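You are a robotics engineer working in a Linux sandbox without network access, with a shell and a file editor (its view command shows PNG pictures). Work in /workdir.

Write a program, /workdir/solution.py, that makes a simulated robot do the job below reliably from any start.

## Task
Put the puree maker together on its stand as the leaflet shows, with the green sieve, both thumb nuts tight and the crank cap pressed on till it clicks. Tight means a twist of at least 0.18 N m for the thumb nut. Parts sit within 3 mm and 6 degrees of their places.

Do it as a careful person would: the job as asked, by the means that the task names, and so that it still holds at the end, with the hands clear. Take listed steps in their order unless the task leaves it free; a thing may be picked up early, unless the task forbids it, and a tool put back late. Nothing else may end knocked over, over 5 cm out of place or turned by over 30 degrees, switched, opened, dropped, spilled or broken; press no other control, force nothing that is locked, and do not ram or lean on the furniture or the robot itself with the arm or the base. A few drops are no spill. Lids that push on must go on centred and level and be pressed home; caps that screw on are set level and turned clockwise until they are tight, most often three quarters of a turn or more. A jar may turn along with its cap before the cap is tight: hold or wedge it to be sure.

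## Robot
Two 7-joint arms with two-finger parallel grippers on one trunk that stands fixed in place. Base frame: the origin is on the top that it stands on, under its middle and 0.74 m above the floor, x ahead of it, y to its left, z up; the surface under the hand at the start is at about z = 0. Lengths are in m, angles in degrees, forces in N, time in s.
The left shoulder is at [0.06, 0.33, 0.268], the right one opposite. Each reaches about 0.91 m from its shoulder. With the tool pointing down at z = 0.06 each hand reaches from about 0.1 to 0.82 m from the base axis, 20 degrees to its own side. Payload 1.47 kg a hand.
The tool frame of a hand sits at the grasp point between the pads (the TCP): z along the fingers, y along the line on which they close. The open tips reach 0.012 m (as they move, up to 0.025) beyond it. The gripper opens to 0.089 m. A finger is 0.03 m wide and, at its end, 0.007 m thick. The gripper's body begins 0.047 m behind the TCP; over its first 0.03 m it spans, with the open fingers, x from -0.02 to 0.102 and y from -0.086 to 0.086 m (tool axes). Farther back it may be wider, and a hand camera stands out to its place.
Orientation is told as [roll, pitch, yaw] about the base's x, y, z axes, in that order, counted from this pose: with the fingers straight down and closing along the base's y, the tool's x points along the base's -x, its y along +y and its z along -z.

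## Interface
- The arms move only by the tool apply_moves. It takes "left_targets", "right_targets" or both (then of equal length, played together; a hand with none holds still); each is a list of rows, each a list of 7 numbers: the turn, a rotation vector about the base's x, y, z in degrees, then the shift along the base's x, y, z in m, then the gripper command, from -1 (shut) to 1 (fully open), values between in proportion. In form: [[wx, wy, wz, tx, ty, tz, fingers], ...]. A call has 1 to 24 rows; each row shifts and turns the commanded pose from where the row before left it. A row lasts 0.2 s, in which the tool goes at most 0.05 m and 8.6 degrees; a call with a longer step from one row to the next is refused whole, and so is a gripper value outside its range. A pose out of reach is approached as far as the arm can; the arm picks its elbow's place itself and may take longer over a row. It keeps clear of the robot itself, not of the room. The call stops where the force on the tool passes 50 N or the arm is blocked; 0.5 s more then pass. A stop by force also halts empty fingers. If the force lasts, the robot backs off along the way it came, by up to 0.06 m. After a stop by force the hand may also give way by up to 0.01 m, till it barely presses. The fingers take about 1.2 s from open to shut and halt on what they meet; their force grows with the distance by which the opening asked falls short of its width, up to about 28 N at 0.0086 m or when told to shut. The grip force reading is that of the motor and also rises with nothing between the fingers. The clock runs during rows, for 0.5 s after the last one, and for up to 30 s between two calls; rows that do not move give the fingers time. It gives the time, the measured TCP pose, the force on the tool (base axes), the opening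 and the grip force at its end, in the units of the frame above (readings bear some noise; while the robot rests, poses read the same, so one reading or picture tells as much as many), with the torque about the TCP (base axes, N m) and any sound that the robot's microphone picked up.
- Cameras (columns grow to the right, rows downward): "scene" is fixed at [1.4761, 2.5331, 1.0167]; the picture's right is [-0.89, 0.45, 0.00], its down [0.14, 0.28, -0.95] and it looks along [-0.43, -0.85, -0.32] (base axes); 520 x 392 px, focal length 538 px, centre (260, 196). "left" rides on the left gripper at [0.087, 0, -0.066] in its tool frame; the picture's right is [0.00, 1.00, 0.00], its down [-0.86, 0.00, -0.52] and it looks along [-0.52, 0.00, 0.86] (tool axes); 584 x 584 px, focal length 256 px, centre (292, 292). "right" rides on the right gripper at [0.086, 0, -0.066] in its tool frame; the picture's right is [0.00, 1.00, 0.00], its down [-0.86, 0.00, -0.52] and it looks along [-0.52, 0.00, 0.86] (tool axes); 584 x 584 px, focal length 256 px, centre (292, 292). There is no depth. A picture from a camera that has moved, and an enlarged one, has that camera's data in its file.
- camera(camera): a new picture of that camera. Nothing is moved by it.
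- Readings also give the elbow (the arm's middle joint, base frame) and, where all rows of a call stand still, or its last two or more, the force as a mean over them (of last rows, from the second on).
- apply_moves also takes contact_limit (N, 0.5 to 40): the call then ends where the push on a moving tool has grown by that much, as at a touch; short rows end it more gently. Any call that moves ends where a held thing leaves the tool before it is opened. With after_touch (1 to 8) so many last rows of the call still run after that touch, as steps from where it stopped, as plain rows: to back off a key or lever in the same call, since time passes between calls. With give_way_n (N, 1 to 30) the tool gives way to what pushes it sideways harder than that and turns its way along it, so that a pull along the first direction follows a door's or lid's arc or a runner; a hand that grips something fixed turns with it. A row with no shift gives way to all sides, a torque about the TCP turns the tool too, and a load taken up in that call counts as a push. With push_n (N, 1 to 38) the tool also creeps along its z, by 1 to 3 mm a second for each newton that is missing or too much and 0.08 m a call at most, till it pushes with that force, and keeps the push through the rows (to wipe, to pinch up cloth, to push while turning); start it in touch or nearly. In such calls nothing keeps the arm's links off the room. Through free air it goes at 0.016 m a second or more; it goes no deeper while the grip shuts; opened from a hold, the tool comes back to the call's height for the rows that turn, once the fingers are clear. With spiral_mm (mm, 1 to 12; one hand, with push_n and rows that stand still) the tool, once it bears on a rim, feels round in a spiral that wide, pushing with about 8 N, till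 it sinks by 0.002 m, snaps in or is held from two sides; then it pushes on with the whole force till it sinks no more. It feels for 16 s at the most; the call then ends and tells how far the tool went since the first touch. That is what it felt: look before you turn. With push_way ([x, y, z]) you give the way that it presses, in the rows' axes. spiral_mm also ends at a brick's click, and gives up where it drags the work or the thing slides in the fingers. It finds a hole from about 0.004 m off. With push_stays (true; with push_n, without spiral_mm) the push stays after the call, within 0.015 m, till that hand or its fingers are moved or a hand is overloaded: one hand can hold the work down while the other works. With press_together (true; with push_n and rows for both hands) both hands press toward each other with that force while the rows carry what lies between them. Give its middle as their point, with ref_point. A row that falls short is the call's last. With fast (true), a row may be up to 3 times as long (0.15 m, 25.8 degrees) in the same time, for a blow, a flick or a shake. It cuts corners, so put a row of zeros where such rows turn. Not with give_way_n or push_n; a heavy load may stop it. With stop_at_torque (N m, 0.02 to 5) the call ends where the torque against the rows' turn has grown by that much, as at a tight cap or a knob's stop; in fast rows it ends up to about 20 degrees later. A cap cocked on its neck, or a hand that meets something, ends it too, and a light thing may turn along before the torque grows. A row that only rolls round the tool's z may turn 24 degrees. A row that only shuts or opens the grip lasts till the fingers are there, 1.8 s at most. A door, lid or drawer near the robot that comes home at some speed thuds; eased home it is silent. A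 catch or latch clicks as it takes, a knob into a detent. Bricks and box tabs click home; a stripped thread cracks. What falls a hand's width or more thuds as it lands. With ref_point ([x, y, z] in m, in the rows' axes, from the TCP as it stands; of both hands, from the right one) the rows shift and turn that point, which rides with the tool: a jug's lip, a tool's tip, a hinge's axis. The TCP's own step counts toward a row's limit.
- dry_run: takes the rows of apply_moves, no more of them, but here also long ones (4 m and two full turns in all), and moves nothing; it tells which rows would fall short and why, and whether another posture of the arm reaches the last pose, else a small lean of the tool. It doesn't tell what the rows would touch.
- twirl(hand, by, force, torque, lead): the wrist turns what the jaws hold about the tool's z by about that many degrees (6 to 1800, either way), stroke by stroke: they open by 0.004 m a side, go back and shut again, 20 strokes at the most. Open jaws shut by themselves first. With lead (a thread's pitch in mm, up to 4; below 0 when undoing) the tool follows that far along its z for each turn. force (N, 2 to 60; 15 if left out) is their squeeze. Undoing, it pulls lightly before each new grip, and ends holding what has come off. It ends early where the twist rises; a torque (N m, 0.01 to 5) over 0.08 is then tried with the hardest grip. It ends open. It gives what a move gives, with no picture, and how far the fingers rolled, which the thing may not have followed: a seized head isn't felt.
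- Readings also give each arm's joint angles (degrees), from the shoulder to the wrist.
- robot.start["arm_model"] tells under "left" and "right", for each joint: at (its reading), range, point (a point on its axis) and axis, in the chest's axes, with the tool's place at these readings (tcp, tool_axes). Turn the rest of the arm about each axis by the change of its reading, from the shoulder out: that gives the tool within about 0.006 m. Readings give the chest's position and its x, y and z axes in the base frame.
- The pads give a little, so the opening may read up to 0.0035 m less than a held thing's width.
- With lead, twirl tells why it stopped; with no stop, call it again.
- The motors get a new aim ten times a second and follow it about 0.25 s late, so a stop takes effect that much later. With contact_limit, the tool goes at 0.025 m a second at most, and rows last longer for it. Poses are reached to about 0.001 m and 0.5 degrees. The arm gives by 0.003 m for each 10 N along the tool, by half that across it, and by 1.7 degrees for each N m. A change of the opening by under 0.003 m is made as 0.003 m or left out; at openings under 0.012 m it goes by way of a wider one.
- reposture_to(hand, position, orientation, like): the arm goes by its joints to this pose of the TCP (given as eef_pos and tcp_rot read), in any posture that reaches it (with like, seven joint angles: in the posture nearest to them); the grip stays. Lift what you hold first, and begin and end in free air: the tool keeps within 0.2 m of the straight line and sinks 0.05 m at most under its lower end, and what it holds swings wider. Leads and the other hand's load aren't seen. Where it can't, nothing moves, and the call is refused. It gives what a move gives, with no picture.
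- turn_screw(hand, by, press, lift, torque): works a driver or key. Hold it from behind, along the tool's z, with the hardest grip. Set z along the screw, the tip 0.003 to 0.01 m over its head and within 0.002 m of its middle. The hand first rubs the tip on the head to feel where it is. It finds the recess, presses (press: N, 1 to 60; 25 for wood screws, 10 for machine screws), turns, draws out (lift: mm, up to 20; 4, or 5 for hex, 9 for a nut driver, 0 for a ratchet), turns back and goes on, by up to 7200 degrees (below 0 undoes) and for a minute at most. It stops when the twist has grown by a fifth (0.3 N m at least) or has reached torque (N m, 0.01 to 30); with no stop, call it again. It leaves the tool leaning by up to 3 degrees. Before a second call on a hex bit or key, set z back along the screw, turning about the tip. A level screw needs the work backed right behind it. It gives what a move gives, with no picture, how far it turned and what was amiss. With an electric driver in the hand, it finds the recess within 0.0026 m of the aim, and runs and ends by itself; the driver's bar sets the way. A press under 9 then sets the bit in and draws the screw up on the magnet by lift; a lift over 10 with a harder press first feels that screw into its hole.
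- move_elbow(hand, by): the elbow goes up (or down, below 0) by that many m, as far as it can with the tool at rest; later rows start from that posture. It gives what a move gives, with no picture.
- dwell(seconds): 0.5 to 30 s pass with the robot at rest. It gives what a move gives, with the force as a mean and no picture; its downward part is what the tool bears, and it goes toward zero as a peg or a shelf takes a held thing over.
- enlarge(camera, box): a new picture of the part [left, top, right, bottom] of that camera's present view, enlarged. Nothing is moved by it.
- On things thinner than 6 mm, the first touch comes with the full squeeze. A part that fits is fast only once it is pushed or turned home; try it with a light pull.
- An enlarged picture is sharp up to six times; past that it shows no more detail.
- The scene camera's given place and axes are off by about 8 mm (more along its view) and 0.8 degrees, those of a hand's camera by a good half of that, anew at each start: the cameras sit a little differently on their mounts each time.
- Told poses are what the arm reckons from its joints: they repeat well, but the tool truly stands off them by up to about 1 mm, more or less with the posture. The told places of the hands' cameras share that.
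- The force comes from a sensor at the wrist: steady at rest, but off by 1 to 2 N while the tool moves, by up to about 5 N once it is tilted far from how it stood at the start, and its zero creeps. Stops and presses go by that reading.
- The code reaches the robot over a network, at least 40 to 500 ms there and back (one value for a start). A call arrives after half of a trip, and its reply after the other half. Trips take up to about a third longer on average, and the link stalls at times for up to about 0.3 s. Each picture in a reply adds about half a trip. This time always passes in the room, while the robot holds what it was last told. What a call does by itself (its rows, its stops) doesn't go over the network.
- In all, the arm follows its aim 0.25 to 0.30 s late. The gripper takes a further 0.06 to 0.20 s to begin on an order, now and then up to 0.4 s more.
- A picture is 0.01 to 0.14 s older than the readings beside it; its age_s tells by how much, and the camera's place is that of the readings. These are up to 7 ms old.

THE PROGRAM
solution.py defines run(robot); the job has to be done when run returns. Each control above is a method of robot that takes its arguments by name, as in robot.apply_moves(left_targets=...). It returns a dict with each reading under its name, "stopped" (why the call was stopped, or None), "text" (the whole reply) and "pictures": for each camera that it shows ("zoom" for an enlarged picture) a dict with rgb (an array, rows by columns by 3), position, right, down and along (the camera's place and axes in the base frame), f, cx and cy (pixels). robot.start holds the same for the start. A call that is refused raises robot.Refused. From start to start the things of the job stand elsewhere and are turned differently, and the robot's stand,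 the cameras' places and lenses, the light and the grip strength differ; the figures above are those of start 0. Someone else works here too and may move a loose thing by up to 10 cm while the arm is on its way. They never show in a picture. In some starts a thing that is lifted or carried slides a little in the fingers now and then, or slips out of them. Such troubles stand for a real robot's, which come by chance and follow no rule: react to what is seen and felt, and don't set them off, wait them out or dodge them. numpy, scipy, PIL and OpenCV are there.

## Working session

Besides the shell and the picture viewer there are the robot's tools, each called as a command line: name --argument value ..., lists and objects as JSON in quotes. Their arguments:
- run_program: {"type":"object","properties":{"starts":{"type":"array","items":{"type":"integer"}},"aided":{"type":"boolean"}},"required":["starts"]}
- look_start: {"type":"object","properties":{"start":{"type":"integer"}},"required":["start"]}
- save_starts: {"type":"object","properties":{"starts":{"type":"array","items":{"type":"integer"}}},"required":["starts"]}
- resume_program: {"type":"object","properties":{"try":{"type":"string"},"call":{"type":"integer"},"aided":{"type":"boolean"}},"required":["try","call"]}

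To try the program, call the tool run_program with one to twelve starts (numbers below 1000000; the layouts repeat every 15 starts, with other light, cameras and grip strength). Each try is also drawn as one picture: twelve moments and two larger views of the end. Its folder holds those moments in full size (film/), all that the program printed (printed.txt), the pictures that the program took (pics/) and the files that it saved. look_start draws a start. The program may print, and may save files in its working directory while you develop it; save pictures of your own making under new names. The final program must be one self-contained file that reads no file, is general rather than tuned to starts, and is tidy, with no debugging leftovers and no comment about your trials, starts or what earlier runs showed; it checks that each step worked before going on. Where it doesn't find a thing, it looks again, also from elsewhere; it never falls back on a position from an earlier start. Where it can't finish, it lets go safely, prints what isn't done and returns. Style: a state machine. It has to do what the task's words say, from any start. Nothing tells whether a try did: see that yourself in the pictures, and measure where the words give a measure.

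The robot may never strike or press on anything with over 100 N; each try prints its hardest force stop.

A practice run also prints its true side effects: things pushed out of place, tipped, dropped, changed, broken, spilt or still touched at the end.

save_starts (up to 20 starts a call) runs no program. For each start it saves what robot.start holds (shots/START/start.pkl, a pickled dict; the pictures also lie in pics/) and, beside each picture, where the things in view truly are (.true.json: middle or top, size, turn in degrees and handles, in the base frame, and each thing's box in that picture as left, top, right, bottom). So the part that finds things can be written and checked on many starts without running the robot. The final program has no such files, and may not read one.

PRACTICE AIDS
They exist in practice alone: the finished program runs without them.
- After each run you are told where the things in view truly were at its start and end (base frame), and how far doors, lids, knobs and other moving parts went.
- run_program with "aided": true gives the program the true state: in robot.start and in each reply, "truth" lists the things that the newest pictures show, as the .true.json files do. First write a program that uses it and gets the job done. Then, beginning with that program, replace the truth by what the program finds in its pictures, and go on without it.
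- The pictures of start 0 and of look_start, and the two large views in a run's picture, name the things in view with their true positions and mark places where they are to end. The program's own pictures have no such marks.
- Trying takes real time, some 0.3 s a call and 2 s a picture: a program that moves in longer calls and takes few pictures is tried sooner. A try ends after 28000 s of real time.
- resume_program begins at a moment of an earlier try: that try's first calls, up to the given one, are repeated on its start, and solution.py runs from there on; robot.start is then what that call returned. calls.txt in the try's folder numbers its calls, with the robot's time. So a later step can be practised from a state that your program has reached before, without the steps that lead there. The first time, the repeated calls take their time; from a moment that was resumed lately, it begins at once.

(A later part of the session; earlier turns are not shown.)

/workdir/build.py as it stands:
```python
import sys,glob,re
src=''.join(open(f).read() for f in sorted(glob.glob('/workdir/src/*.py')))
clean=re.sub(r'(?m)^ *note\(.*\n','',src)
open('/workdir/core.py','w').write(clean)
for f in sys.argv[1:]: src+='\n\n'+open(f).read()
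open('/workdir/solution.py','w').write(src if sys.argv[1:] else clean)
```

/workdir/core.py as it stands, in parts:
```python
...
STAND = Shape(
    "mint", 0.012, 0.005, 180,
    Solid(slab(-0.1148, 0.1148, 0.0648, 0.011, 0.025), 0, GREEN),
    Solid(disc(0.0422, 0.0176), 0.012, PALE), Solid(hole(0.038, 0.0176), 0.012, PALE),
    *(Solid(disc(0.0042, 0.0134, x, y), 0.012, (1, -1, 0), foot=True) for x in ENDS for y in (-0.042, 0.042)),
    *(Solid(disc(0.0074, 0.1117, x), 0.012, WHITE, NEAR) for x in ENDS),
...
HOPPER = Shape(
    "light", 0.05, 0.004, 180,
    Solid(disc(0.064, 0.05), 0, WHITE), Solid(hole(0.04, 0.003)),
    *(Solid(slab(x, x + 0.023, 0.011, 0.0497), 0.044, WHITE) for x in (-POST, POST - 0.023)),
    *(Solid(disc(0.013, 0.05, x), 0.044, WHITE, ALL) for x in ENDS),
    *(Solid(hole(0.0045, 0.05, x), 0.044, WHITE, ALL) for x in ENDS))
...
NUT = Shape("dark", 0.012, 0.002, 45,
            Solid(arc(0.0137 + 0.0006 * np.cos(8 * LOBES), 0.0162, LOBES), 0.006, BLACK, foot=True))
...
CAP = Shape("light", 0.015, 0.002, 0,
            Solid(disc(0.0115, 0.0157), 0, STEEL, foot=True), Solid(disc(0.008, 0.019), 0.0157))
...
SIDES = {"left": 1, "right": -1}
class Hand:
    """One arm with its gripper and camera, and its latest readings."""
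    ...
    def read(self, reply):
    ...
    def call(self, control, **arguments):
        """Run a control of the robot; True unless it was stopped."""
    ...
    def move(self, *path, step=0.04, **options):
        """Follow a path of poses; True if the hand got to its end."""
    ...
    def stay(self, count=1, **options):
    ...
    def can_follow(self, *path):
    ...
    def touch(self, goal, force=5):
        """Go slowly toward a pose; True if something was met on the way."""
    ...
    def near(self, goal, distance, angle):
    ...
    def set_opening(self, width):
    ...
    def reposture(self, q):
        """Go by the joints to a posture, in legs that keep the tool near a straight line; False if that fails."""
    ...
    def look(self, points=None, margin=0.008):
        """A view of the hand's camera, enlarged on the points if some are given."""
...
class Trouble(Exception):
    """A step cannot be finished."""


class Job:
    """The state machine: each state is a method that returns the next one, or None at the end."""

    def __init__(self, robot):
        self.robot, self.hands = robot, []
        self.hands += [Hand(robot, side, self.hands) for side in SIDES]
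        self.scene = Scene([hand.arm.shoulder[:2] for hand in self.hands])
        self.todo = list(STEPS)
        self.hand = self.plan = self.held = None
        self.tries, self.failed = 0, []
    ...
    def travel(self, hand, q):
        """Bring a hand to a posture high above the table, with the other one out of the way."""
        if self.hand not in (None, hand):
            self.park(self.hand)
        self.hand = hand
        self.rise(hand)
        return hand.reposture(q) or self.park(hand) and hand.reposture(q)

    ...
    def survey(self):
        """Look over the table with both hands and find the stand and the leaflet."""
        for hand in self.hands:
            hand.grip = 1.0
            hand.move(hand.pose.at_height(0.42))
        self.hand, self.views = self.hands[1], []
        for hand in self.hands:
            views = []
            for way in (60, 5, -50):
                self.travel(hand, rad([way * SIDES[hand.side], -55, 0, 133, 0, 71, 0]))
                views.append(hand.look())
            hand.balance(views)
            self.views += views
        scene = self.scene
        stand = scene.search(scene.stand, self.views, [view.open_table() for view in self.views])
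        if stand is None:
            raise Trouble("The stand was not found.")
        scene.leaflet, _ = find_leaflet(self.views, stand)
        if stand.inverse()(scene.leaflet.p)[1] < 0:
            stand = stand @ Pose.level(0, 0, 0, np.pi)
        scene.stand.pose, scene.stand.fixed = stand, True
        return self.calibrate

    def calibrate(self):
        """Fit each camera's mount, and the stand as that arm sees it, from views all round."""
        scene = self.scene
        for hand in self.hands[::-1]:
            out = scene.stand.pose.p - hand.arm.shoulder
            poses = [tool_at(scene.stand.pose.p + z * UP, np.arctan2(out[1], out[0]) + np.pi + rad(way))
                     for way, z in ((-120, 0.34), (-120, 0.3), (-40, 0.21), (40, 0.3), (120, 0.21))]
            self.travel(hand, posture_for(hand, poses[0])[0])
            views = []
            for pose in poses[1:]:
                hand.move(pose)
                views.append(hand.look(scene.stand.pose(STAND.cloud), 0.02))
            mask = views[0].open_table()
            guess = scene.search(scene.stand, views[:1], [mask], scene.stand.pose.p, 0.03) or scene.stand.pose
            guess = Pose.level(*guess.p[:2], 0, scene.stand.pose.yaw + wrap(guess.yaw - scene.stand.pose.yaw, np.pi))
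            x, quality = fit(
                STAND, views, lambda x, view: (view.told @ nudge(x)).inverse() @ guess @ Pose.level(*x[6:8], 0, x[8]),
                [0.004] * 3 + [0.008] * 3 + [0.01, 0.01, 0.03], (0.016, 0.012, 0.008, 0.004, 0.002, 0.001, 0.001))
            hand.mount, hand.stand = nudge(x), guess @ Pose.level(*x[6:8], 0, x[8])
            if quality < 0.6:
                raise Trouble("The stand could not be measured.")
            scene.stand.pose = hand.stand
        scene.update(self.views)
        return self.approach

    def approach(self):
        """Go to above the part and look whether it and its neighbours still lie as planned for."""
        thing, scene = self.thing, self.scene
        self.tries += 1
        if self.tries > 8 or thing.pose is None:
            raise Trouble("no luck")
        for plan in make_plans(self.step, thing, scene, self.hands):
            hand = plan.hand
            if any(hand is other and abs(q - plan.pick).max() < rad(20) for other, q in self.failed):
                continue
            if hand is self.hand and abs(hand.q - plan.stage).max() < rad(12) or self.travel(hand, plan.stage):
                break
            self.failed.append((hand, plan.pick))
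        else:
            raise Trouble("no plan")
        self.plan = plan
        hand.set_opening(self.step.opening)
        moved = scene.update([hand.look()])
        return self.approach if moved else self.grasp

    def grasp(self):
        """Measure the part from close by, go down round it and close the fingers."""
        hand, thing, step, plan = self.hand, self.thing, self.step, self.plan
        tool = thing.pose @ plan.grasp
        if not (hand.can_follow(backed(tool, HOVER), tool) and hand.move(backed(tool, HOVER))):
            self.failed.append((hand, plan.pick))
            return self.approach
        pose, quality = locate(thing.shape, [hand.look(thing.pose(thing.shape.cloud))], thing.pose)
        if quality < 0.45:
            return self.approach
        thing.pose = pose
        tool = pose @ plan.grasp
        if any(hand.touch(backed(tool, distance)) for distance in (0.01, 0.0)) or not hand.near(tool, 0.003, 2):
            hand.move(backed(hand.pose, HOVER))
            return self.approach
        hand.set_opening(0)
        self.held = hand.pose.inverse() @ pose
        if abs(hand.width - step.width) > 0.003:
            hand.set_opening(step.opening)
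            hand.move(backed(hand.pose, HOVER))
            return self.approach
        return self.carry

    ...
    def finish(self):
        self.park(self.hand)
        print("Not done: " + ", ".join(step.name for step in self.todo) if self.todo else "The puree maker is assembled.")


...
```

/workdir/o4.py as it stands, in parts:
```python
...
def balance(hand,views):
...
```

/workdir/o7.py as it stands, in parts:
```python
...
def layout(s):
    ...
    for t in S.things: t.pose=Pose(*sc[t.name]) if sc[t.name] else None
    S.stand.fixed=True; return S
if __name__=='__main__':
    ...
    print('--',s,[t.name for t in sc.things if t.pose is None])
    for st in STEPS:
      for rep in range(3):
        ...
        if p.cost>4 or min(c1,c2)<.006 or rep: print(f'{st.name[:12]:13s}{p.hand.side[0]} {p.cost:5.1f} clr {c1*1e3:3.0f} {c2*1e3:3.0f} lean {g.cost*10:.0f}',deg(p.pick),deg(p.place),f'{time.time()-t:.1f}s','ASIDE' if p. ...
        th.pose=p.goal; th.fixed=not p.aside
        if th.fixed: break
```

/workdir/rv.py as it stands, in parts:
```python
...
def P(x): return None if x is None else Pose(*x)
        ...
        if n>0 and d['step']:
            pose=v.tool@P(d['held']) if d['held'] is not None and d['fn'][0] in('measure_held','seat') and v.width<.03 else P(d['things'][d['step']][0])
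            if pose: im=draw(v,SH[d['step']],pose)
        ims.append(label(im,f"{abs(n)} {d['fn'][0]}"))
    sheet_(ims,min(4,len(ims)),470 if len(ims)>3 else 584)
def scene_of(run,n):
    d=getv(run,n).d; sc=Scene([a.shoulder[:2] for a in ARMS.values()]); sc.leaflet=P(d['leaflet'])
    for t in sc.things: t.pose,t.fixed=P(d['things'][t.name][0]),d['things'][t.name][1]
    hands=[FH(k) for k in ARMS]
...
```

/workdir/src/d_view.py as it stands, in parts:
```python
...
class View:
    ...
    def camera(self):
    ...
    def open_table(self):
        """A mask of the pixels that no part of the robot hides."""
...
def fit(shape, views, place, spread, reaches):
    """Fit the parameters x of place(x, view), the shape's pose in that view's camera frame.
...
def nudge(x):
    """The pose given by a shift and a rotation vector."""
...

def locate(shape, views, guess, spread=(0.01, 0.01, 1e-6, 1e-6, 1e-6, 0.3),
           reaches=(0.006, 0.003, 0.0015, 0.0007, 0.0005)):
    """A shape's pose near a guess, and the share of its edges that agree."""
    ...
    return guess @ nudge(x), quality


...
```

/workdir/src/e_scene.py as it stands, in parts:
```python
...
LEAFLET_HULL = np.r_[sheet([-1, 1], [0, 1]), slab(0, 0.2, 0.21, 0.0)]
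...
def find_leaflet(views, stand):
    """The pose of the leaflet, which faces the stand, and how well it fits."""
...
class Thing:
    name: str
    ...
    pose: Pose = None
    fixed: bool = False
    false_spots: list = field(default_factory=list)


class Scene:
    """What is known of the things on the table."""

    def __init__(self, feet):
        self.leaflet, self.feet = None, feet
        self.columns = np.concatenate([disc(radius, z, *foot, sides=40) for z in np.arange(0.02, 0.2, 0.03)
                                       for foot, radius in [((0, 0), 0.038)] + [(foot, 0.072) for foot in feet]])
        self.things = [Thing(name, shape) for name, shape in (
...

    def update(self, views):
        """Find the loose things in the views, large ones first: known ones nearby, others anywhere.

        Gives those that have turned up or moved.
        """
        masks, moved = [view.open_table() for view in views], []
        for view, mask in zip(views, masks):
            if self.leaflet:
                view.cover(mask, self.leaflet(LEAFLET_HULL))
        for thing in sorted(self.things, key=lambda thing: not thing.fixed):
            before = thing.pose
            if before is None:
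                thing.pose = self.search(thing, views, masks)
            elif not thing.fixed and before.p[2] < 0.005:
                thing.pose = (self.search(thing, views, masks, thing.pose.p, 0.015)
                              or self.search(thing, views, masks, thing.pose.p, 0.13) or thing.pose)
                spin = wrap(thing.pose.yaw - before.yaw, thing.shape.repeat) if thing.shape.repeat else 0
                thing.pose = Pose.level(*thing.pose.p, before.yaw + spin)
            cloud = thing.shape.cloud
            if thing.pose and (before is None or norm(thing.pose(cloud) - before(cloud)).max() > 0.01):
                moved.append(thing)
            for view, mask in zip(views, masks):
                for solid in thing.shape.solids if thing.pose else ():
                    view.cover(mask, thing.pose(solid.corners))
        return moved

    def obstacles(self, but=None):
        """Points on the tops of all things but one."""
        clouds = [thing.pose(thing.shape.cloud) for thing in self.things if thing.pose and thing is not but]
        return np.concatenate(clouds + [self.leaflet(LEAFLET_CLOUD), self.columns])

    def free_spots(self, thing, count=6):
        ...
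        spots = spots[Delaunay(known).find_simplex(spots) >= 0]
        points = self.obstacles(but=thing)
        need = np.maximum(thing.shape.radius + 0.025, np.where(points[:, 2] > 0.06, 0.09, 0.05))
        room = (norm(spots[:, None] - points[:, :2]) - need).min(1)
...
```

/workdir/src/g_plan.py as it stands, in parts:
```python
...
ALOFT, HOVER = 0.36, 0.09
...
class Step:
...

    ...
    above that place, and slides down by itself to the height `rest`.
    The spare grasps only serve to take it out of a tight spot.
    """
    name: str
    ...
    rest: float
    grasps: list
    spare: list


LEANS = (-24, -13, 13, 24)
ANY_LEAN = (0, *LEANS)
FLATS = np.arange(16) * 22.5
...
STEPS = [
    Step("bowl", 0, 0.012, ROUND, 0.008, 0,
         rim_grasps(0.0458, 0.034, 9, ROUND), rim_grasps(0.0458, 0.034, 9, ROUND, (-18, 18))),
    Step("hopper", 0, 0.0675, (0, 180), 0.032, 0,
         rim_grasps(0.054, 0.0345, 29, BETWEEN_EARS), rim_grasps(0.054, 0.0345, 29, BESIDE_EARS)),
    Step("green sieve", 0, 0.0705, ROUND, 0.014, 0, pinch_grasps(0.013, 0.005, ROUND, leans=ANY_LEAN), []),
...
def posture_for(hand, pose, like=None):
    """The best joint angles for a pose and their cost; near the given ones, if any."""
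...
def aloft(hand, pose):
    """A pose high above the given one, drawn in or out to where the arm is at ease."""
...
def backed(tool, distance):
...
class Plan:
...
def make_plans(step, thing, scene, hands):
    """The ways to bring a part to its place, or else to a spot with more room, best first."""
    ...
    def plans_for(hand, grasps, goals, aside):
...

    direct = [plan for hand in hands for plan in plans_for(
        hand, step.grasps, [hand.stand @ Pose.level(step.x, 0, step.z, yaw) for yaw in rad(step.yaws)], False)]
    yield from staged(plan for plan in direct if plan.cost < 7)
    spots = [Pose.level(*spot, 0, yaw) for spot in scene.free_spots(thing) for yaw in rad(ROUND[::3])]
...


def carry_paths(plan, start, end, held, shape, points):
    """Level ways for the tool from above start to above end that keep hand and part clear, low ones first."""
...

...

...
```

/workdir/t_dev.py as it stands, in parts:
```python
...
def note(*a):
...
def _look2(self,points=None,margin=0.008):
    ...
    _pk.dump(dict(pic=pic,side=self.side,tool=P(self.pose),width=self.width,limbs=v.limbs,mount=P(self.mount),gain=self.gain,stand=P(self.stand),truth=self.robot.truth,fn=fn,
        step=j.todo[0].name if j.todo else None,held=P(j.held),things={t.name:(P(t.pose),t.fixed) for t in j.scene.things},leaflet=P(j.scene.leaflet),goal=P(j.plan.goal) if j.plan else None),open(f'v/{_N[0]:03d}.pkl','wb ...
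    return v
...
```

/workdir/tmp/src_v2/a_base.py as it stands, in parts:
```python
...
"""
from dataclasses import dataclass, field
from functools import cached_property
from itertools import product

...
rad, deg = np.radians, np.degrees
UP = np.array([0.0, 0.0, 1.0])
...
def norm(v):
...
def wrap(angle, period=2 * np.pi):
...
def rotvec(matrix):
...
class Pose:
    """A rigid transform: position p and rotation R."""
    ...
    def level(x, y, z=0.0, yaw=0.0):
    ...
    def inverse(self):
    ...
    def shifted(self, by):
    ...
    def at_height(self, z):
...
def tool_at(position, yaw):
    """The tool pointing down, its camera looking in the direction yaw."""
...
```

```bash
cd /workdir; python3 - <<'E'
def sub(f,a,b,n=1):
    s=open(f).read(); assert a in s,(f,a); open(f,'w').write(s.replace(a,b))
f='src/e_scene.py'
s=open(f).read(); i=s.index('    def update(self'); j=s.index('    def obstacles(')
s=s[:i]+'''    def update(self, views):
        """Find the things on the table: where they were, else close by, else anywhere; large ones first.

        Gives those that have turned up or moved.
        """
        masks, moved = [view.open_table() for view in views], []

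        def cover(hulls):
            for (view, mask), hull in product(zip(views, masks), hulls):
                view.cover(mask, hull)

        cover([self.leaflet(LEAFLET_HULL)])
        pending = [thing for thing in self.things if thing.pose is None or thing.loose]
        cover([hull for thing in self.things if thing not in pending for hull in thing.hulls])
        for half in (0.015, 0.13, None):
            for thing in [thing for thing in pending if (thing.pose is None) == (half is None)]:
                before, shape = thing.pose, thing.shape
                found = self.search(thing, views, masks, *((before.p, half) if before else ()))
                if found is None:
                    continue
                if before:
                    spin = wrap(found.yaw - before.yaw, shape.repeat) if shape.repeat else 0
                    found = Pose.level(*found.p, before.yaw + spin)
                if before is None or norm(found(shape.cloud) - before(shape.cloud)).max() > 0.01:
                    moved.append(thing)
                thing.pose = found
                pending.remove(thing)
                cover(thing.hulls)
        return moved

'''+s[j:]
s=s.replace('''    fixed: bool = False
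    false_spots: list = field(default_factory=list)
''','''    false_spots: list = field(default_factory=list)

    @property
    def loose(self):
        return self.shape is not STAND and self.pose.p[2] < 0.005

    @property
    def hulls(self):
        return [self.pose(solid.corners) for solid in self.shape.solids]
''')
s=s.replace('''        points = self.obstacles(but=thing)
''','''        points = np.r_[self.obstacles(but=thing), self.stand.pose.at_height(0.07)(HOPPER.cloud)]
''')
open(f,'w').write(s)
f='src/g_plan.py'
sub(f,'''    The spare grasps only serve to take it out of a tight spot.
''','''    The spare grasps only serve to take it out of a tight spot; a step without yaws does only that.
''')
sub(f,'''    grasps: list
    spare: list
''','''    grasps: list
    spare: list

    def places(self, stand):
        return [stand @ Pose.level(self.x, 0, self.z, yaw) for yaw in rad(self.yaws)]
''')
sub(f,'''    direct = [plan for hand in hands for plan in plans_for(
        hand, step.grasps, [hand.stand @ Pose.level(step.x, 0, step.z, yaw) for yaw in rad(step.yaws)], False)]
''','''    direct = [plan for hand in hands for plan in plans_for(hand, step.grasps, step.places(hand.stand), False)]
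''')
sub(f,'''def carry_paths(''','''def early_steps(scene, hands):
    """Steps that set aside the parts which would be much harder to get at when their turn comes."""
    def cost(step, scene):
        return next((plan.cost for plan in make_plans(step, scene[step.name], scene, hands)), 100)

    later, steps = copy(scene), []
    later.things = [copy(thing) for thing in scene.things]
    for step in STEPS:
        aside = replace(step, yaws=())
        if scene[step.name].pose and (delayed := cost(step, later)) > 9 and cost(aside, scene) < delayed - 1.5:
            steps.append(aside)
        later[step.name].pose = step.places(scene.stand.pose)[0]
    return steps


def carry_paths(''')
sub('src/a_base.py','from dataclasses import dataclass, field','from copy import copy\nfrom dataclasses import dataclass, field, replace')
sub('t_dev.py','(P(t.pose),t.fixed)','(P(t.pose),0)')
sub('rv.py',"t.pose,t.fixed=P(d['things'][t.name][0]),d['things'][t.name][1]","t.pose=P(d['things'][t.name][0])")
s=open('o7.py').read()
s=s.replace("    S.stand.fixed=True; return S","    return S").replace("    for st in STEPS:","    t=time.time(); early=early_steps(sc,hands); print('early',[e.name for e in early],round(time.time()-t))\n    for st in early+STEPS:").replace("th.pose=p.goal; th.fixed=not p.aside\n        if th.fixed: break","th.pose=p.goal\n        if not p.aside or not st.yaws: break").replace("or rep:","or (rep and p.aside):")
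open('o7.py','w').write(s)
E
cat > src/h_job.py <<'E'


# ---------------------------------------------------------------- the job

IN_HAND = (0.0007, 0.0005, 0.0004, 0.006, 0.012, 0.008)
ON_STAND = (0.002, 0.002, 0.001, 0.01, 0.01, 0.05)
FINE = (0.004, 0.002, 0.001, 0.0005)
LOOKOUTS = list(product((0.2, 0.45), (-0.45, -0.15, 0.15, 0.45), (0, 180)))
NUT_TORQUE, THREAD_PITCH_MM, CAP_FORCE = 0.27, 1.25, 30
MOST_TRIES = 12


class Trouble(Exception):
    """A step cannot be finished."""


class Job:
    """The state machine: each state is a method that returns the next one, or None at the end."""

    def __init__(self, robot):
        self.robot, self.hands = robot, []
        self.hands += [Hand(robot, side, self.hands) for side in SIDES]
        self.scene = Scene([hand.arm.shoulder[:2] for hand in self.hands])
        self.todo = list(STEPS)
        self.hand = self.hands[1]
        self.views, self.plan, self.held = [], None, None
        self.tries, self.failed, self.doubts = 0, [], 0

    def run(self):
        state = self.survey
        try:
            while state:
                state = state()
        except (Trouble, self.robot.Refused) as trouble:
            print(trouble)
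            self.let_go()
        self.park(self.hand)
        missing = [step.name for step in self.todo if step.yaws]
        print("Not done: " + ", ".join(missing) + "." if missing else "The puree maker is assembled.")

    @property
    def step(self):
        return self.todo[0]

    @property
    def thing(self):
        return self.scene[self.step.name]

    def count_try(self, what):
        self.tries += 1
        if self.tries > MOST_TRIES:
            raise Trouble(f"Too many tries at the {what}.")

    # Getting about

    def rise(self, hand):
        if hand.pose.p[2] < ALOFT - 0.01:
            hand.move(aloft(hand, hand.pose))

    def park(self, hand):
        self.rise(hand)
        return hand.reposture(rad([90 * SIDES[hand.side], 0, 0, 85, 0, 95, 0]))

    def travel(self, hand, q):
        """Bring a hand to a posture high above the table, with the other one out of the way."""
        if self.hand is not hand:
            self.park(self.hand)
        self.hand = hand
        self.rise(hand)
        return hand.reposture(q) or self.park(hand) and hand.reposture(q)

    def lookouts(self, near):
        """Views of the table from all over it, those close to a point first."""
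        for x, y, yaw in sorted(LOOKOUTS, key=lambda spot: norm(spot[:2] - near[:2])):
            q, _, hand = min(((*posture_for(hand, tool_at((x, y, ALOFT), rad(yaw))), hand) for hand in self.hands),
                             key=lambda choice: choice[1] + (choice[2] is not self.hand))
            if q is not None and self.travel(hand, q):
                yield hand.look()

    def let_go(self):
        """Lower a held part till it bears on something, and open the fingers."""
        if self.held:
            self.hand.touch(self.hand.pose.shifted(-(self.hand.pose @ self.held).p[2] * UP))
            self.open_up()

    def open_up(self):
        self.held = None
        self.hand.set_opening(self.plan.grasp.opening)
        self.hand.move(backed(self.hand.pose, 0.06))

    # Measuring

    @property
    def gripping(self):
        return abs(self.hand.width - self.plan.grasp.width) < 0.003

    def measure(self, guess, *options):
        """The part's pose near a guess and the quality of that fit, from a close look."""
        shape = self.thing.shape
        return locate(shape, [self.hand.look(guess(shape.cloud))], guess, *options)

    def measure_held(self):
        """Find how the part sits in the fingers, also if it has slid; False if it does not show there."""
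        hand, shape = self.hand, self.thing.shape
        view = hand.look((hand.pose @ self.held)(shape.cloud))
        pads = Pose((0, 0, 0.015))
        frame, best = view.camera.inverse() @ hand.pose @ pads, (0.0, None)
        for slide, swing in product((0, 0.003, 0.006, 0.01), rad([0, -6, 6, -12, 12])):
            start = nudge([0, 0, slide, 0, swing, 0]) @ pads.inverse() @ self.held
            x, quality = fit(shape, [view], lambda x, _: frame @ nudge(x) @ start, IN_HAND, FINE)
            if quality > best[0] + 0.05:
                best = quality, pads @ nudge(x) @ start
            if quality > 0.65:
                break
        note("  held", hand.width, best[0], best[1] and (best[1].p - self.held.p) * 1000, best[1] and deg(rotvec(best[1].R @ self.held.R.T)), slide)
        if best[0] > 0.4:
            self.held = best[1]
        return best[0] > 0.4

    # States: getting to know the table

    def survey(self):
        """Look over the table with both hands and find the stand and the leaflet."""
        scene, self.views = self.scene, []
        self.count_try("stand")
        for hand in self.hands:
            hand.grip = 1.0
            hand.move(hand.pose.at_height(0.42))
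        for hand in self.hands:
            views = [hand.look() for way in (60, 5, -50)
                     if self.travel(hand, rad([way * SIDES[hand.side], -55, 0, 133, 0, 71, 0]))]
            hand.balance(views)
            self.views += views
        more = self.lookouts(np.array([0.3, 0]))
        while not scene.find_stand(self.views):
            self.views.append(next(more, None))
            if self.views[-1] is None:
                raise Trouble("The stand and its leaflet were not found.")
        return self.calibrate

    def calibrate(self):
        """Fit each camera's mount, and the stand as that arm sees it, from views all round."""
        scene, stand = self.scene, self.scene.stand
        for hand in self.hands[::-1]:
            out = stand.pose.p - hand.arm.shoulder
            poses = [tool_at(stand.pose.p + z * UP, np.arctan2(out[1], out[0]) + np.pi + rad(way))
                     for way, z in ((-120, 0.34), (-120, 0.3), (-40, 0.21), (40, 0.3), (120, 0.21))]
            q, _ = posture_for(hand, poses[0])
            if q is None or not self.travel(hand, q):
                return self.survey
            views = []
            for pose in poses[1:]:
                hand.move(pose)
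                views.append(hand.look(stand.pose(STAND.cloud), 0.02))
            guess = scene.search(stand, views[:1], [views[0].open_table()], stand.pose.p, 0.03) or stand.pose
            guess = Pose.level(*guess.p[:2], 0, stand.pose.yaw + wrap(guess.yaw - stand.pose.yaw, np.pi))
            x, quality = fit(
                STAND, views, lambda x, view: (view.told @ nudge(x)).inverse() @ guess @ Pose.level(*x[6:8], 0, x[8]),
                [0.004] * 3 + [0.008] * 3 + [0.01, 0.01, 0.03], (0.016, 0.012, 0.008, 0.004, 0.002, 0.001, 0.001))
            note("cal", hand.side, x[:6] * 1000, (guess @ Pose.level(*x[6:8], 0, x[8])).p * 1000, deg(guess.yaw + x[8]), quality)
            if quality < 0.55:
                return self.survey
            hand.mount, hand.stand = nudge(x), guess @ Pose.level(*x[6:8], 0, x[8])
            stand.pose = hand.stand
        scene.update(self.views)
        self.todo[:0], self.tries = early_steps(scene, self.hands), 0
        note("missing", [t.name for t in scene.things if t.pose is None], "early", [s.name for s in self.todo if not s.yaws])
        return self.approach

    def search(self):
        """Look for the part from other places, beginning where the hand is."""
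        self.thing.pose = None
        for view in chain([self.hand.look()], self.lookouts(self.hand.pose.p)):
            self.scene.update([view])
            note("  search", self.thing.pose and self.thing.pose.p)
            if self.thing.pose:
                return self.approach
        raise Trouble(f"The {self.step.name} was not found.")

    # States: fetching a part

    def approach(self):
        """Go to above the part and look whether it and its neighbours still lie as planned for."""
        if self.thing.pose is None:
            return self.search
        self.count_try(self.step.name)
        for plan in make_plans(self.step, self.thing, self.scene, self.hands):
            hand = plan.hand
            if any(hand is other and abs(q - plan.pick).max() < rad(10) for other, q in self.failed):
                continue
            if hand is self.hand and abs(hand.q - plan.stage).max() < rad(12) or self.travel(hand, plan.stage):
                break
            self.failed.append((hand, plan.pick))
        else:
            raise Trouble(f"The {self.step.name} lies out of reach.")
        self.plan = plan
        hand.set_opening(plan.grasp.opening)
        moved = self.scene.update([hand.look()])
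        note(self.step.name.upper(), hand.side, "cost", plan.cost, "aside" * plan.aside, int(plan.grasp.cost * 10), deg(plan.pick).round().astype(int), deg(plan.place).round().astype(int), ["MOVED " + t.name for t in moved])
        return self.approach if moved else self.grasp

    def grasp(self):
        """Measure the part from close by, go down round it and close the fingers."""
        hand, thing, plan = self.hand, self.thing, self.plan
        tool = thing.pose @ plan.grasp.tool
        if not (hand.can_follow(backed(tool, HOVER), tool) and hand.move(backed(tool, HOVER))):
            self.failed.append((hand, plan.pick))
            return self.approach
        pose, quality = self.measure(thing.pose)
        note("  hover", (pose.p - thing.pose.p)[:2] * 1000, deg(wrap(pose.yaw - thing.pose.yaw)), quality)
        if quality < 0.4:
            self.failed.append((hand, plan.pick))
            self.doubts += 1
            if self.doubts % 2:
                return self.approach
            thing.false_spots.append(thing.pose)
            self.rise(hand)
            return self.search
        thing.pose, tool = pose, pose @ plan.grasp.tool
        if any(hand.touch(backed(tool, distance)) for distance in (0.01, 0.0)) or not hand.near(tool, 0.003, 2):
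            note("  blocked", tool.inverse()(hand.pose.p) * 1000, deg(rotvec(hand.pose.R @ tool.R.T)), hand.force)
            self.failed.append((hand, plan.pick))
        else:
            found, quality = self.measure(pose, PLANAR, FINE)
            note("  down", (found.p - pose.p)[:2] * 1000, deg(wrap(found.yaw - pose.yaw)), quality)
            if quality > 0.35 and norm(found.p - pose.p) < 0.004:
                off_centre = tool.R[:, 1] * ((hand.pose.p - tool.p) @ tool.R[:, 1])
                self.held = hand.pose.inverse() @ pose.shifted(off_centre)
                hand.set_opening(0)
                if self.gripping:
                    return self.carry
                note("  missed", hand.width)
        self.open_up()
        return self.approach

    def carry(self):
        """Lift the part and bring it to above its goal."""
        hand, plan, thing = self.hand, self.plan, self.thing
        hand.move(hand.pose.shifted(0.03 * UP), step=0.02)
        if not self.gripping:
            return self.lost
        self.measure_held()
        end = (plan.goal @ self.held.inverse()).shifted((self.entry + 0.012) * UP)
        paths = carry_paths(plan, hand.pose, end, self.held, thing.shape, self.scene.obstacles(but=thing))
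        path = next((path for path in islice(paths, 10) if hand.can_follow(*path, end)), None)
        arrived = path and hand.move(*path, end, step=0.03)
        if not arrived and self.gripping:
            q, _ = posture_for(hand, aloft(hand, end), plan.place)
            arrived = q is not None and self.travel(hand, q) and self.gripping and hand.move(end, step=0.03)
        note("  carried", arrived, path and (path[0] @ self.held).p[2], deg(hand.q - plan.place).round().astype(int))
        if not self.gripping:
            return self.lost
        return self.seat if arrived else self.put_back

    def put_back(self):
        """Bring the part back to where it lay, to take it anew."""
        plan = self.plan
        note("  put back")
        self.count_try(self.step.name)
        self.failed.append((plan.hand, plan.pick))
        self.plan = replace(plan, goal=self.thing.pose, aside=True, pick=self.hand.q, place=plan.pick)
        return self.carry

    def lost(self):
        """The part has left the fingers: look for it."""
        print(f"The {self.step.name} slipped out of the fingers.")
        note("  LOST", self.hand.pose.p, self.hand.width)
        self.held = None
        self.rise(self.hand)
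        return self.search

    # States: putting it on

    @property
    def entry(self):
        return 0.004 if self.plan.aside else self.step.entry

    def seat(self):
        """Lower the part onto its place, feeling round for the way in where it bears too soon."""
        hand, plan, step = self.hand, self.plan, self.step
        rest = 0 if plan.aside else step.rest
        for _ in range(3):
            if not self.measure_held() and not plan.aside:
                break
            tool = plan.goal @ self.held.inverse()
            hand.move(tool.shifted((self.entry + 0.003) * UP))
            hand.touch(tool.shifted((rest - 0.003) * UP))
            note("  touch", (hand.pose.p - tool.p - rest * UP) * 1000, hand.force)
            if not self.gripping:
                return self.lost
            if plan.aside:
                return self.release
            if self.thing.shape is CAP:
                return self.press
            if hand.pose.p[2] - tool.p[2] - rest > 0.002:
                hand.stay(4, push_n=10, spiral_mm=3, push_way=[0, 0, -1])
                hand.touch(hand.pose.at_height(min(hand.pose.p[2], tool.p[2] + rest - 0.003)))
                note("  SPIRAL", (hand.pose.p - tool.p - rest * UP) * 1000, hand.force)
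            if hand.pose.p[2] - tool.p[2] - rest < 0.003:
                return self.tighten if self.thing.shape is NUT else self.release
            hand.move(hand.pose.at_height(tool.p[2] + self.entry + 0.012), step=0.01)
        return self.put_back if self.gripping else self.lost

    def tighten(self):
        """Run the thumb nut down its stud until the twist is reached."""
        hand = self.hand
        self.held = None
        for _ in range(7):
            hand.call("twirl", hand=hand.side, by=1800, force=15, torque=NUT_TORQUE, lead=THREAD_PITCH_MM)
            note("  twirl", (hand.pose.p - (self.plan.goal @ self.plan.grasp.tool).p) * 1000, deg(hand.q[6]), hand.width, hand.force)
            if "rose to the torque" in (hand.reply["stopped"] or ""):
                return self.release
            if hand.width < 0.015:
                return self.lost
        self.open_up()
        raise Trouble(f"The {self.step.name} does not get tight.")

    def press(self):
        """Press the cap on till it clicks."""
        hand = self.hand
        tool = self.plan.goal @ self.held.inverse()
        hand.stay(4, push_n=CAP_FORCE, spiral_mm=2, push_way=[0, 0, -1])
        note("  press", (hand.pose.p - tool.p) * 1000, hand.force)
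        clicked = bool(hand.reply.get("heard"))
        hand.move(hand.pose.shifted(0.0003 * max(hand.force[2], 0) * UP))
        if clicked:
            return self.release
        hand.move(hand.pose.at_height(tool.p[2] + self.entry + 0.012), step=0.01)
        self.count_try(self.step.name)
        return self.seat if self.gripping else self.lost

    def release(self):
        """Let go, draw back and check that the part sits where it should."""
        plan, thing = self.plan, self.thing
        self.open_up()
        found, quality = self.measure(plan.goal, *(() if plan.aside else (ON_STAND, FINE)))
        note("  check", plan.goal.inverse()(found.p) * 1000, deg(rotvec(plan.goal.R.T @ found.R)), quality)
        if plan.aside:
            thing.pose = found if quality > 0.4 else plan.goal
            return self.approach if self.step.yaws else self.next_step
        if quality < 0.35 or norm(found.p - plan.goal.p) > 0.003:
            raise Trouble(f"The {self.step.name} does not sit in its place.")
        thing.pose = plan.goal
        return self.next_step

    def next_step(self):
        self.todo.pop(0)
        self.tries, self.failed, self.doubts = 0, [], 0
        return self.approach if self.todo else None


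def run(robot):
    Job(robot).run()
E
python3 - <<'E'
def sub(f,a,b,n=1):
    s=open(f).read(); assert a in s,(f,a); open(f,'w').write(s.replace(a,b))
sub('src/a_base.py','from itertools import product','from itertools import chain, islice, product')
sub('src/d_view.py','''def locate(shape, views, guess, spread=(0.01, 0.01, 1e-6, 1e-6, 1e-6, 0.3),
           reaches=(0.006, 0.003, 0.0015, 0.0007, 0.0005)):''','''def locate(shape, views, guess, spread=PLANAR, reaches=(0.006, 0.003, 0.0015, 0.0007, 0.0005)):''')
sub('src/d_view.py','''MAST = ''','''PLANAR = (0.01, 0.01, 1e-6, 1e-6, 1e-6, 0.3)
MAST = ''')
sub('src/e_scene.py','''    def update(self''','''    def find_stand(self, views):
        """Find the stand and the leaflet, whose side of it is its back; False unless both show."""
        pose = self.search(self.stand, views, [view.open_table() for view in views])
        if pose is None:
            return False
        self.leaflet, score = find_leaflet(views, pose)
        note("leaflet", score)
        self.stand.pose = pose @ Pose.level(0, 0, 0, np.pi * (pose.inverse()(self.leaflet.p)[1] < 0))
        return score > 1.0

    def update(self''')
sub('rv.py',"in('measure_held','seat')","in('measure_held',)")
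sub('rv.py',"if pose: im=draw","if d['fn'][1]=='release': pose=P(d['goal'])\n            if pose: im=draw")
sub('rv.py',"{d['fn'][0]}\"","{d['fn'][0][:7]} {d['fn'][1]}\"")
E
python3 build.py t_dev.py; (python3 o7.py 0 1 2 3 4 5 > tmp/o7a.txt &  python3 o7.py 6 7 8 9 10 11 > tmp/o7b.txt; wait); cat tmp/o7a.txt tmp/o7b.txt | cut -c1-150;  python3 - <<'E'
from o4 import *
for s in range(12):
    vs=survey(s); sc=Scene([a.shoulder[:2] for a in ARMS.values()]); p=sc.search(sc.stand,vs,[v.open_table() for v in vs]); print(round(find_leaflet(vs,p)[1],1),end=' ')
E
```

```text
-- 0 []
early ['paddle'] 8
paddle       r   6.6 clr  25  59 lean 13 [64. 44. 11. 82.  5. 61. 60.] [ 46.  31.   1. 101.   4.  60.  15.] 1.5s ASIDE
second thumb r   9.3 clr   3  19 lean 0 [  74.   24.    2.  121.   -2.   35. -105.] [  58.   13.   11.  114.   -3.   54. -110.] 1.8s 
crank        r   8.0 clr  32  43 lean 24 [ 41.  26.  44. 126.   3.  49.  55.] [ 41.  18.  14. 126.  13.  56.  30.] 1.7s ASIDE
-- 1 []
early [] 4
green sieve  r   8.7 clr  19  56 lean 24 [-12. -19.   7. 173.  24.  48.  20.] [ 59.  13.   7. 136.   9.  54.  15.] 1.6s ASIDE
crank cap    r   6.4 clr  18  70 lean 13 [ 29.  15.   1. 133.  -0.  45.   0.] [ 75.  14.   0. 134.  -0.  45.   0.] 1.4s ASIDE
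-- 2 []
early [] 2
bridge bar   l   5.5 clr   7  18 lean 0 [-121.    1.   41.  157.   -1.   22.  -35.] [-26. -29.   4. 159.   2.  51. -70.] 0.0s 
-- 3 []
early [] 6
green sieve  l   4.4 clr 100  10 lean 0 [ 83. -13.   5. 171.   3.  22. -35.] [ 17. -82. -61. 173. -60.  86. -35.] 0.4s 
bridge bar   l   9.2 clr  15  42 lean 13 [-112.  -18.   -2.  172.    9.   37.   20.] [-73.  28.  -2. 114.  -7.  50. -25.] 1.5s ASIDE
second thumb l   6.6 clr  14  57 lean 13 [-67.   7.  14. 145.   4.  41.  15.] [-57.  15.   7. 133.   3.  45.  15.] 1.7s ASIDE
-- 4 []
early ['first thumb nut'] 5
first thumb  l   8.1 clr  21  25 lean 24 [-58.  54. -21.  74.  -7.  61. -70.] [ -26.   42.  -25.  104.   -3.   20. -130.] 1.2s ASIDE
green sieve  l   5.1 clr  39   8 lean 13 [-59.  24. -23. 125.  -7.  32.  90.] [-46.  26. -16. 106.  -8.  45.  80.] 1.2s 
-- 5 []
early [] 7
first thumb  l   8.0 clr  10  68 lean 13 [-22.  17.  -1. 129.   2.  46.   5.] [-11.  19.  10. 127.   2.  46.  20.] 1.7s ASIDE
crank        l   6.6 clr  39  66 lean 13 [-85. -16.   9. 167.   1.  42. -10.] [-73.  11.  -2. 135.   1.  47.   0.] 2.5s ASIDE
crank cap    l   8.8 clr  10  40 lean 24 [-35.  20.  -7. 125.   4.  59.   0.] [-50.  22. -12. 123.  -3.  59. -15.] 1.3s ASIDE
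-- 6 []
early ['second thumb nut'] 4
second thumb l   6.6 clr  16  25 lean 13 [-60.  32. -14. 113.  -7.  29.  60.] [-58.  21. -21. 131.  -9.  22.  65.] 1.4s ASIDE
green sieve  r   5.8 clr  30   8 lean 13 [107. -21.   9. 175. -12.  35. 140.] [ 29. -18.  10. 156.  -9.  50. 135.] 0.7s 
second thumb l   6.3 clr  31  19 lean 0 [-55.  26. -28. 123.  21.  36. -30.] [-61.  39.  -1.  74.   1.  67. -25.] 0.2s 
-- 7 []
early ['first thumb nut'] 5
first thumb  l   5.9 clr  16  23 lean 0 [ -75.   44.    3.   88.   -2.   49. -115.] [-49.  48.  -1.  80.   1.  52. -95.] 1.2s ASIDE
crank cap    r  11.8 clr   6  68 lean 24 [  7.  21.   5. 124.   4.  59.  10.] [ 50.  22.  12. 123.   3.  59.  15.] 0.8s ASIDE
-- 8 []
early [] 4
green sieve  l   7.5 clr  52   8 lean 13 [ 10. -65.  77. 173.  65.  76. -40.] [-60. -23.   5. 161.  -8.  53. -35.] 0.8s 
bridge bar   l   9.4 clr  20  31 lean 24 [-52.  35. -27. 110. -13.  43. 110.] [-42.  52. -23.  82.  -9.  45.  85.] 0.9s ASIDE
-- 9 []
early ['crank'] 7
crank        r   6.7 clr  19  30 lean 13 [62. 39. 13. 95.  7. 47. 85.] [ 49.  23.   7. 118.   8.  49.  35.] 1.4s ASIDE
first thumb  r   6.9 clr  21  22 lean 13 [ 36.  30.  15. 114.  10.  35.  90.] [ 68.  13.  -2. 136.   7.  44.  15.] 1.4s ASIDE
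crank cap    l   8.0 clr  29  31 lean 24 [-45.  34. -33. 116. -11.  36. -80.] [-42.  26. -12. 117.  -5.  60. -20.] 1.6s ASIDE
-- 10 []
early [] 4
first thumb  l   7.1 clr  12  55 lean 13 [-35.  11.  -5. 139.   8.  42.  15.] [  5.  13.  -1. 135.   9.  43.  20.] 1.6s ASIDE
second thumb r   7.1 clr  16  29 lean 13 [103. -10. -25. 166.  18.  27.  60.] [ 36.  16.  15. 135.  15.  35.  60.] 1.4s ASIDE
-- 11 []
early ['second thumb nut'] 5
second thumb r   8.1 clr  23  30 lean 24 [52. 45. 25. 94. 10. 38. 95.] [ 64.  15.  -2. 132.   9.  56.  10.] 1.4s ASIDE
5.1 5.6 4.3 5.0 5.5 5.3 5.1 4.9 4.8 4.9 4.7 4.7 
```

```bash
cd /workdir; sed -i 's/return score > 1.0/return score > 2/' src/e_scene.py; python3 build.py t_dev.py
```

```text
(no output)
```

run_program --starts '[15,16,17,18,19,23]' --aided true

```text
start 15: the program ran to its end; ended at 945 s after 339 calls; force stops 0; side effects: none; picture: runs/011_start15/film.png
truly, at the start (base frame, m): puree bowl middle [0.314, 0.38, 0.026], turned -173.0 degrees; puree hopper middle [0.495, 0.289, 0.025], turned -141.0 degrees; fine sieve middle [0.417, 0.519, 0.009], turned -38.0 degrees; puree paddle middle [0.209, 0.256, 0.044], turned 144.0 degrees; bridge bar middle [0.276, -0.131, 0.008], turned -47.0 degrees; puree crank middle [0.057, 0.093, 0.02], turned 144.0 degrees; thumb nut middle [0.299, 0.061, 0.009], turned -39.0 degrees; thumb nut middle [0.175, 0.153, 0.009], turned -40.0 degrees; crank cap middle [0.135, 0.118, 0.01], turned 51.0 degrees; leaflet middle [0.555, -0.036, 0.133], turned -141.0 degrees
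truly, at the end (base frame, m): puree bowl middle [0.309, 0.194, 0.038], turned 139.0 degrees; puree hopper middle [0.307, 0.194, 0.093], turned -135.0 degrees; fine sieve middle [0.307, 0.194, 0.08], turned -98.0 degrees; puree paddle middle [0.309, 0.196, 0.118], turned 106.0 degrees; bridge bar middle [0.307, 0.194, 0.126], turned 45.0 degrees; puree crank middle [0.282, 0.201, 0.156], turned 166.0 degrees; thumb nut middle [0.247, 0.134, 0.134], turned -110.0 degrees; crank cap middle [0.307, 0.194, 0.16], turned 20.0 degrees
The puree maker is assembled.

start 16: the program ran to its end; ended at 848 s after 340 calls; force stops 0; side effects: none; picture: runs/011_start16/film.png
truly, at the start (base frame, m): puree hopper middle [0.287, -0.029, 0.025], turned -115.0 degrees; fine sieve middle [0.223, -0.292, 0.009], turned 65.0 degrees; puree paddle middle [0.456, -0.222, 0.044], turned -158.0 degrees; bridge bar middle [0.459, -0.451, 0.008], turned -79.0 degrees; puree crank middle [0.539, -0.302, 0.02], turned -128.0 degrees; thumb nut middle [0.633, -0.351, 0.009], turned 162.0 degrees; thumb nut middle [0.445, -0.075, 0.009], turned -76.0 degrees; crank cap middle [0.395, -0.135, 0.01], turned 54.0 degrees; leaflet middle [0.503, 0.08, 0.133], turned -45.0 degrees
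truly, at the end (base frame, m): puree bowl middle [0.302, -0.187, 0.038], turned 41.0 degrees; puree hopper middle [0.301, -0.187, 0.093], turned -45.0 degrees; fine sieve middle [0.301, -0.187, 0.08], turned 171.0 degrees; puree paddle middle [0.3, -0.186, 0.118], turned -163.0 degrees; bridge bar middle [0.301, -0.188, 0.126], turned -46.0 degrees; puree crank middle [0.296, -0.214, 0.156], turned -103.0 degrees; thumb nut middle [0.361, -0.247, 0.134], turned 160.0 degrees; thumb nut middle [0.24, -0.127, 0.134], turned -129.0 degrees; crank cap middle [0.301, -0.188, 0.16], turned 58.0 degrees
The puree maker is assembled.

start 17: the program ran to its end; ended at 755 s after 306 calls; force stops 0; side effects: none; picture: runs/011_start17/film.png
truly, at the start (base frame, m): puree bowl middle [0.336, 0.438, 0.026], turned -8.0 degrees; puree hopper middle [0.526, 0.31, 0.025], turned -124.0 degrees; fine sieve middle [0.473, 0.505, 0.009], turned -8.0 degrees; puree paddle middle [0.266, 0.02, 0.044], turned 32.0 degrees; bridge bar middle [0.093, 0.021, 0.008], turned -44.0 degrees; puree crank middle [0.159, 0.17, 0.02], turned -155.0 degrees; thumb nut middle [0.282, -0.165, 0.009], turned 80.0 degrees; thumb nut middle [0.353, 0.049, 0.009], turned 89.0 degrees; crank cap middle [0.398, 0.098, 0.01], turned 150.0 degrees; leaflet middle [0.628, 0.006, 0.133], turned -139.0 degrees
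truly, at the end (base frame, m): puree bowl middle [0.309, 0.194, 0.038], turned -22.0 degrees; puree hopper middle [0.307, 0.195, 0.093], turned 45.0 degrees; fine sieve middle [0.308, 0.195, 0.08], turned -58.0 degrees; puree paddle middle [0.309, 0.193, 0.118], turned -14.0 degrees; bridge bar middle [0.308, 0.195, 0.126], turned 45.0 degrees; puree crank middle [0.283, 0.201, 0.156], turned 166.0 degrees; thumb nut middle [0.247, 0.134, 0.134], turned 76.0 degrees; thumb nut middle [0.368, 0.255, 0.134], turned 90.0 degrees; crank cap middle [0.308, 0.195, 0.16], turned 164.0 degrees
The puree maker is assembled.

start 18: the program ran to its end; ended at 808 s after 352 calls; force stops 0; side effects: none; picture: runs/011_start18/film.png
truly, at the start (base frame, m): puree bowl middle [0.196, 0.412, 0.026], turned -168.0 degrees; puree hopper middle [0.374, 0.412, 0.025], turned -89.0 degrees; fine sieve middle [0.08, 0.591, 0.009], turned -35.0 degrees; puree paddle middle [0.401, 0.241, 0.044], turned -13.0 degrees; bridge bar middle [0.052, 0.168, 0.008], turned 38.0 degrees; puree crank middle [0.277, -0.106, 0.02], turned 47.0 degrees; thumb nut middle [0.364, 0.164, 0.009], turned -13.0 degrees; thumb nut middle [0.274, 0.066, 0.009], turned 15.0 degrees; crank cap middle [0.136, 0.028, 0.01], turned -124.0 degrees; leaflet middle [0.589, 0.151, 0.133], turned -94.0 degrees
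truly, at the end (base frame, m): puree bowl middle [0.231, 0.205, 0.038], turned 148.0 degrees; puree hopper middle [0.231, 0.205, 0.093], turned -90.0 degrees; fine sieve middle [0.23, 0.205, 0.08], turned -109.0 degrees; puree paddle middle [0.233, 0.204, 0.118], turned 30.0 degrees; bridge bar middle [0.23, 0.206, 0.126], turned -90.0 degrees; puree crank middle [0.208, 0.192, 0.156], turned -150.0 degrees; thumb nut middle [0.23, 0.29, 0.134], turned -52.0 degrees; thumb nut middle [0.23, 0.12, 0.134], turned 3.0 degrees; crank cap middle [0.231, 0.205, 0.16], turned -78.0 degrees
The puree maker is assembled.

start 19: the program ran to its end; ended at 730 s after 286 calls; force stops 0; side effects: none; picture: runs/011_start19/film.png
truly, at the start (base frame, m): puree bowl middle [0.36, -0.065, 0.026], turned -165.0 degrees; puree hopper middle [0.238, 0.072, 0.025], turned -44.0 degrees; fine sieve middle [0.099, -0.165, 0.009], turned -111.0 degrees; puree paddle middle [0.435, -0.308, 0.044], turned 172.0 degrees; bridge bar middle [0.303, -0.456, 0.008], turned 157.0 degrees; puree crank middle [0.478, -0.434, 0.02], turned -26.0 degrees; thumb nut middle [0.177, -0.297, 0.009], turned -109.0 degrees; thumb nut middle [0.541, -0.198, 0.009], turned -16.0 degrees; crank cap middle [0.586, -0.225, 0.01], turned 162.0 degrees; leaflet middle [0.547, 0.043, 0.133], turned -49.0 degrees
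truly, at the end (base frame, m): puree bowl middle [0.3, -0.189, 0.038], turned 165.0 degrees; puree hopper middle [0.301, -0.187, 0.093], turned -45.0 degrees; fine sieve middle [0.301, -0.188, 0.08], turned -80.0 degrees; puree paddle middle [0.299, -0.186, 0.118], turned -163.0 degrees; bridge bar middle [0.3, -0.188, 0.126], turned 135.0 degrees; puree crank middle [0.295, -0.214, 0.156], turned -104.0 degrees; thumb nut middle [0.361, -0.247, 0.134], turned -85.0 degrees; thumb nut middle [0.24, -0.127, 0.134], turned -13.0 degrees; crank cap middle [0.301, -0.188, 0.16], turned -178.0 degrees
The puree maker is assembled.

start 23: the program ran to its end; ended at 489 s after 215 calls; force stops 0; side effects: none; picture: runs/011_start23/film.png
truly, at the start (base frame, m): puree bowl middle [0.024, 0.21, 0.026], turned -93.0 degrees; puree hopper middle [0.258, 0.25, 0.025], turned 89.0 degrees; fine sieve middle [0.124, 0.48, 0.009], turned 11.0 degrees; puree paddle middle [0.241, -0.046, 0.044], turned -66.0 degrees; bridge bar middle [0.056, -0.205, 0.008], turned 5.0 degrees; puree crank middle [0.241, -0.193, 0.02], turned -92.0 degrees; thumb nut middle [0.147, -0.101, 0.009], turned -28.0 degrees; thumb nut middle [0.362, 0.055, 0.009], turned -121.0 degrees; crank cap middle [0.329, -0.189, 0.01], turned 99.0 degrees; stoneware crock middle [0.55, -0.345, 0.043], turned -90.0 degrees; coarse sieve middle [0.27, 0.515, 0.009], turned -90.0 degrees; leaflet middle [0.533, 0.029, 0.133], turned -88.0 degrees
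truly, at the end (base frame, m): puree bowl middle [0.181, 0.105, 0.038], turned 11.0 degrees; puree hopper middle [0.18, 0.105, 0.093], turned 90.0 degrees; fine sieve middle [0.18, 0.105, 0.08], turned -65.0 degrees; puree paddle middle [0.178, 0.104, 0.118], turned -90.0 degrees; bridge bar middle [0.18, 0.106, 0.126], turned -90.0 degrees; puree crank middle [0.241, -0.193, 0.02], turned -92.0 degrees; thumb nut middle [0.18, 0.19, 0.134], turned -69.0 degrees; thumb nut middle [0.362, 0.055, 0.009], turned -121.0 degrees; crank cap middle [0.329, -0.189, 0.01], turned 99.0 degrees
The first thumb nut does not sit in its place.
Not done: first thumb nut, second thumb nut, crank, crank cap.
```

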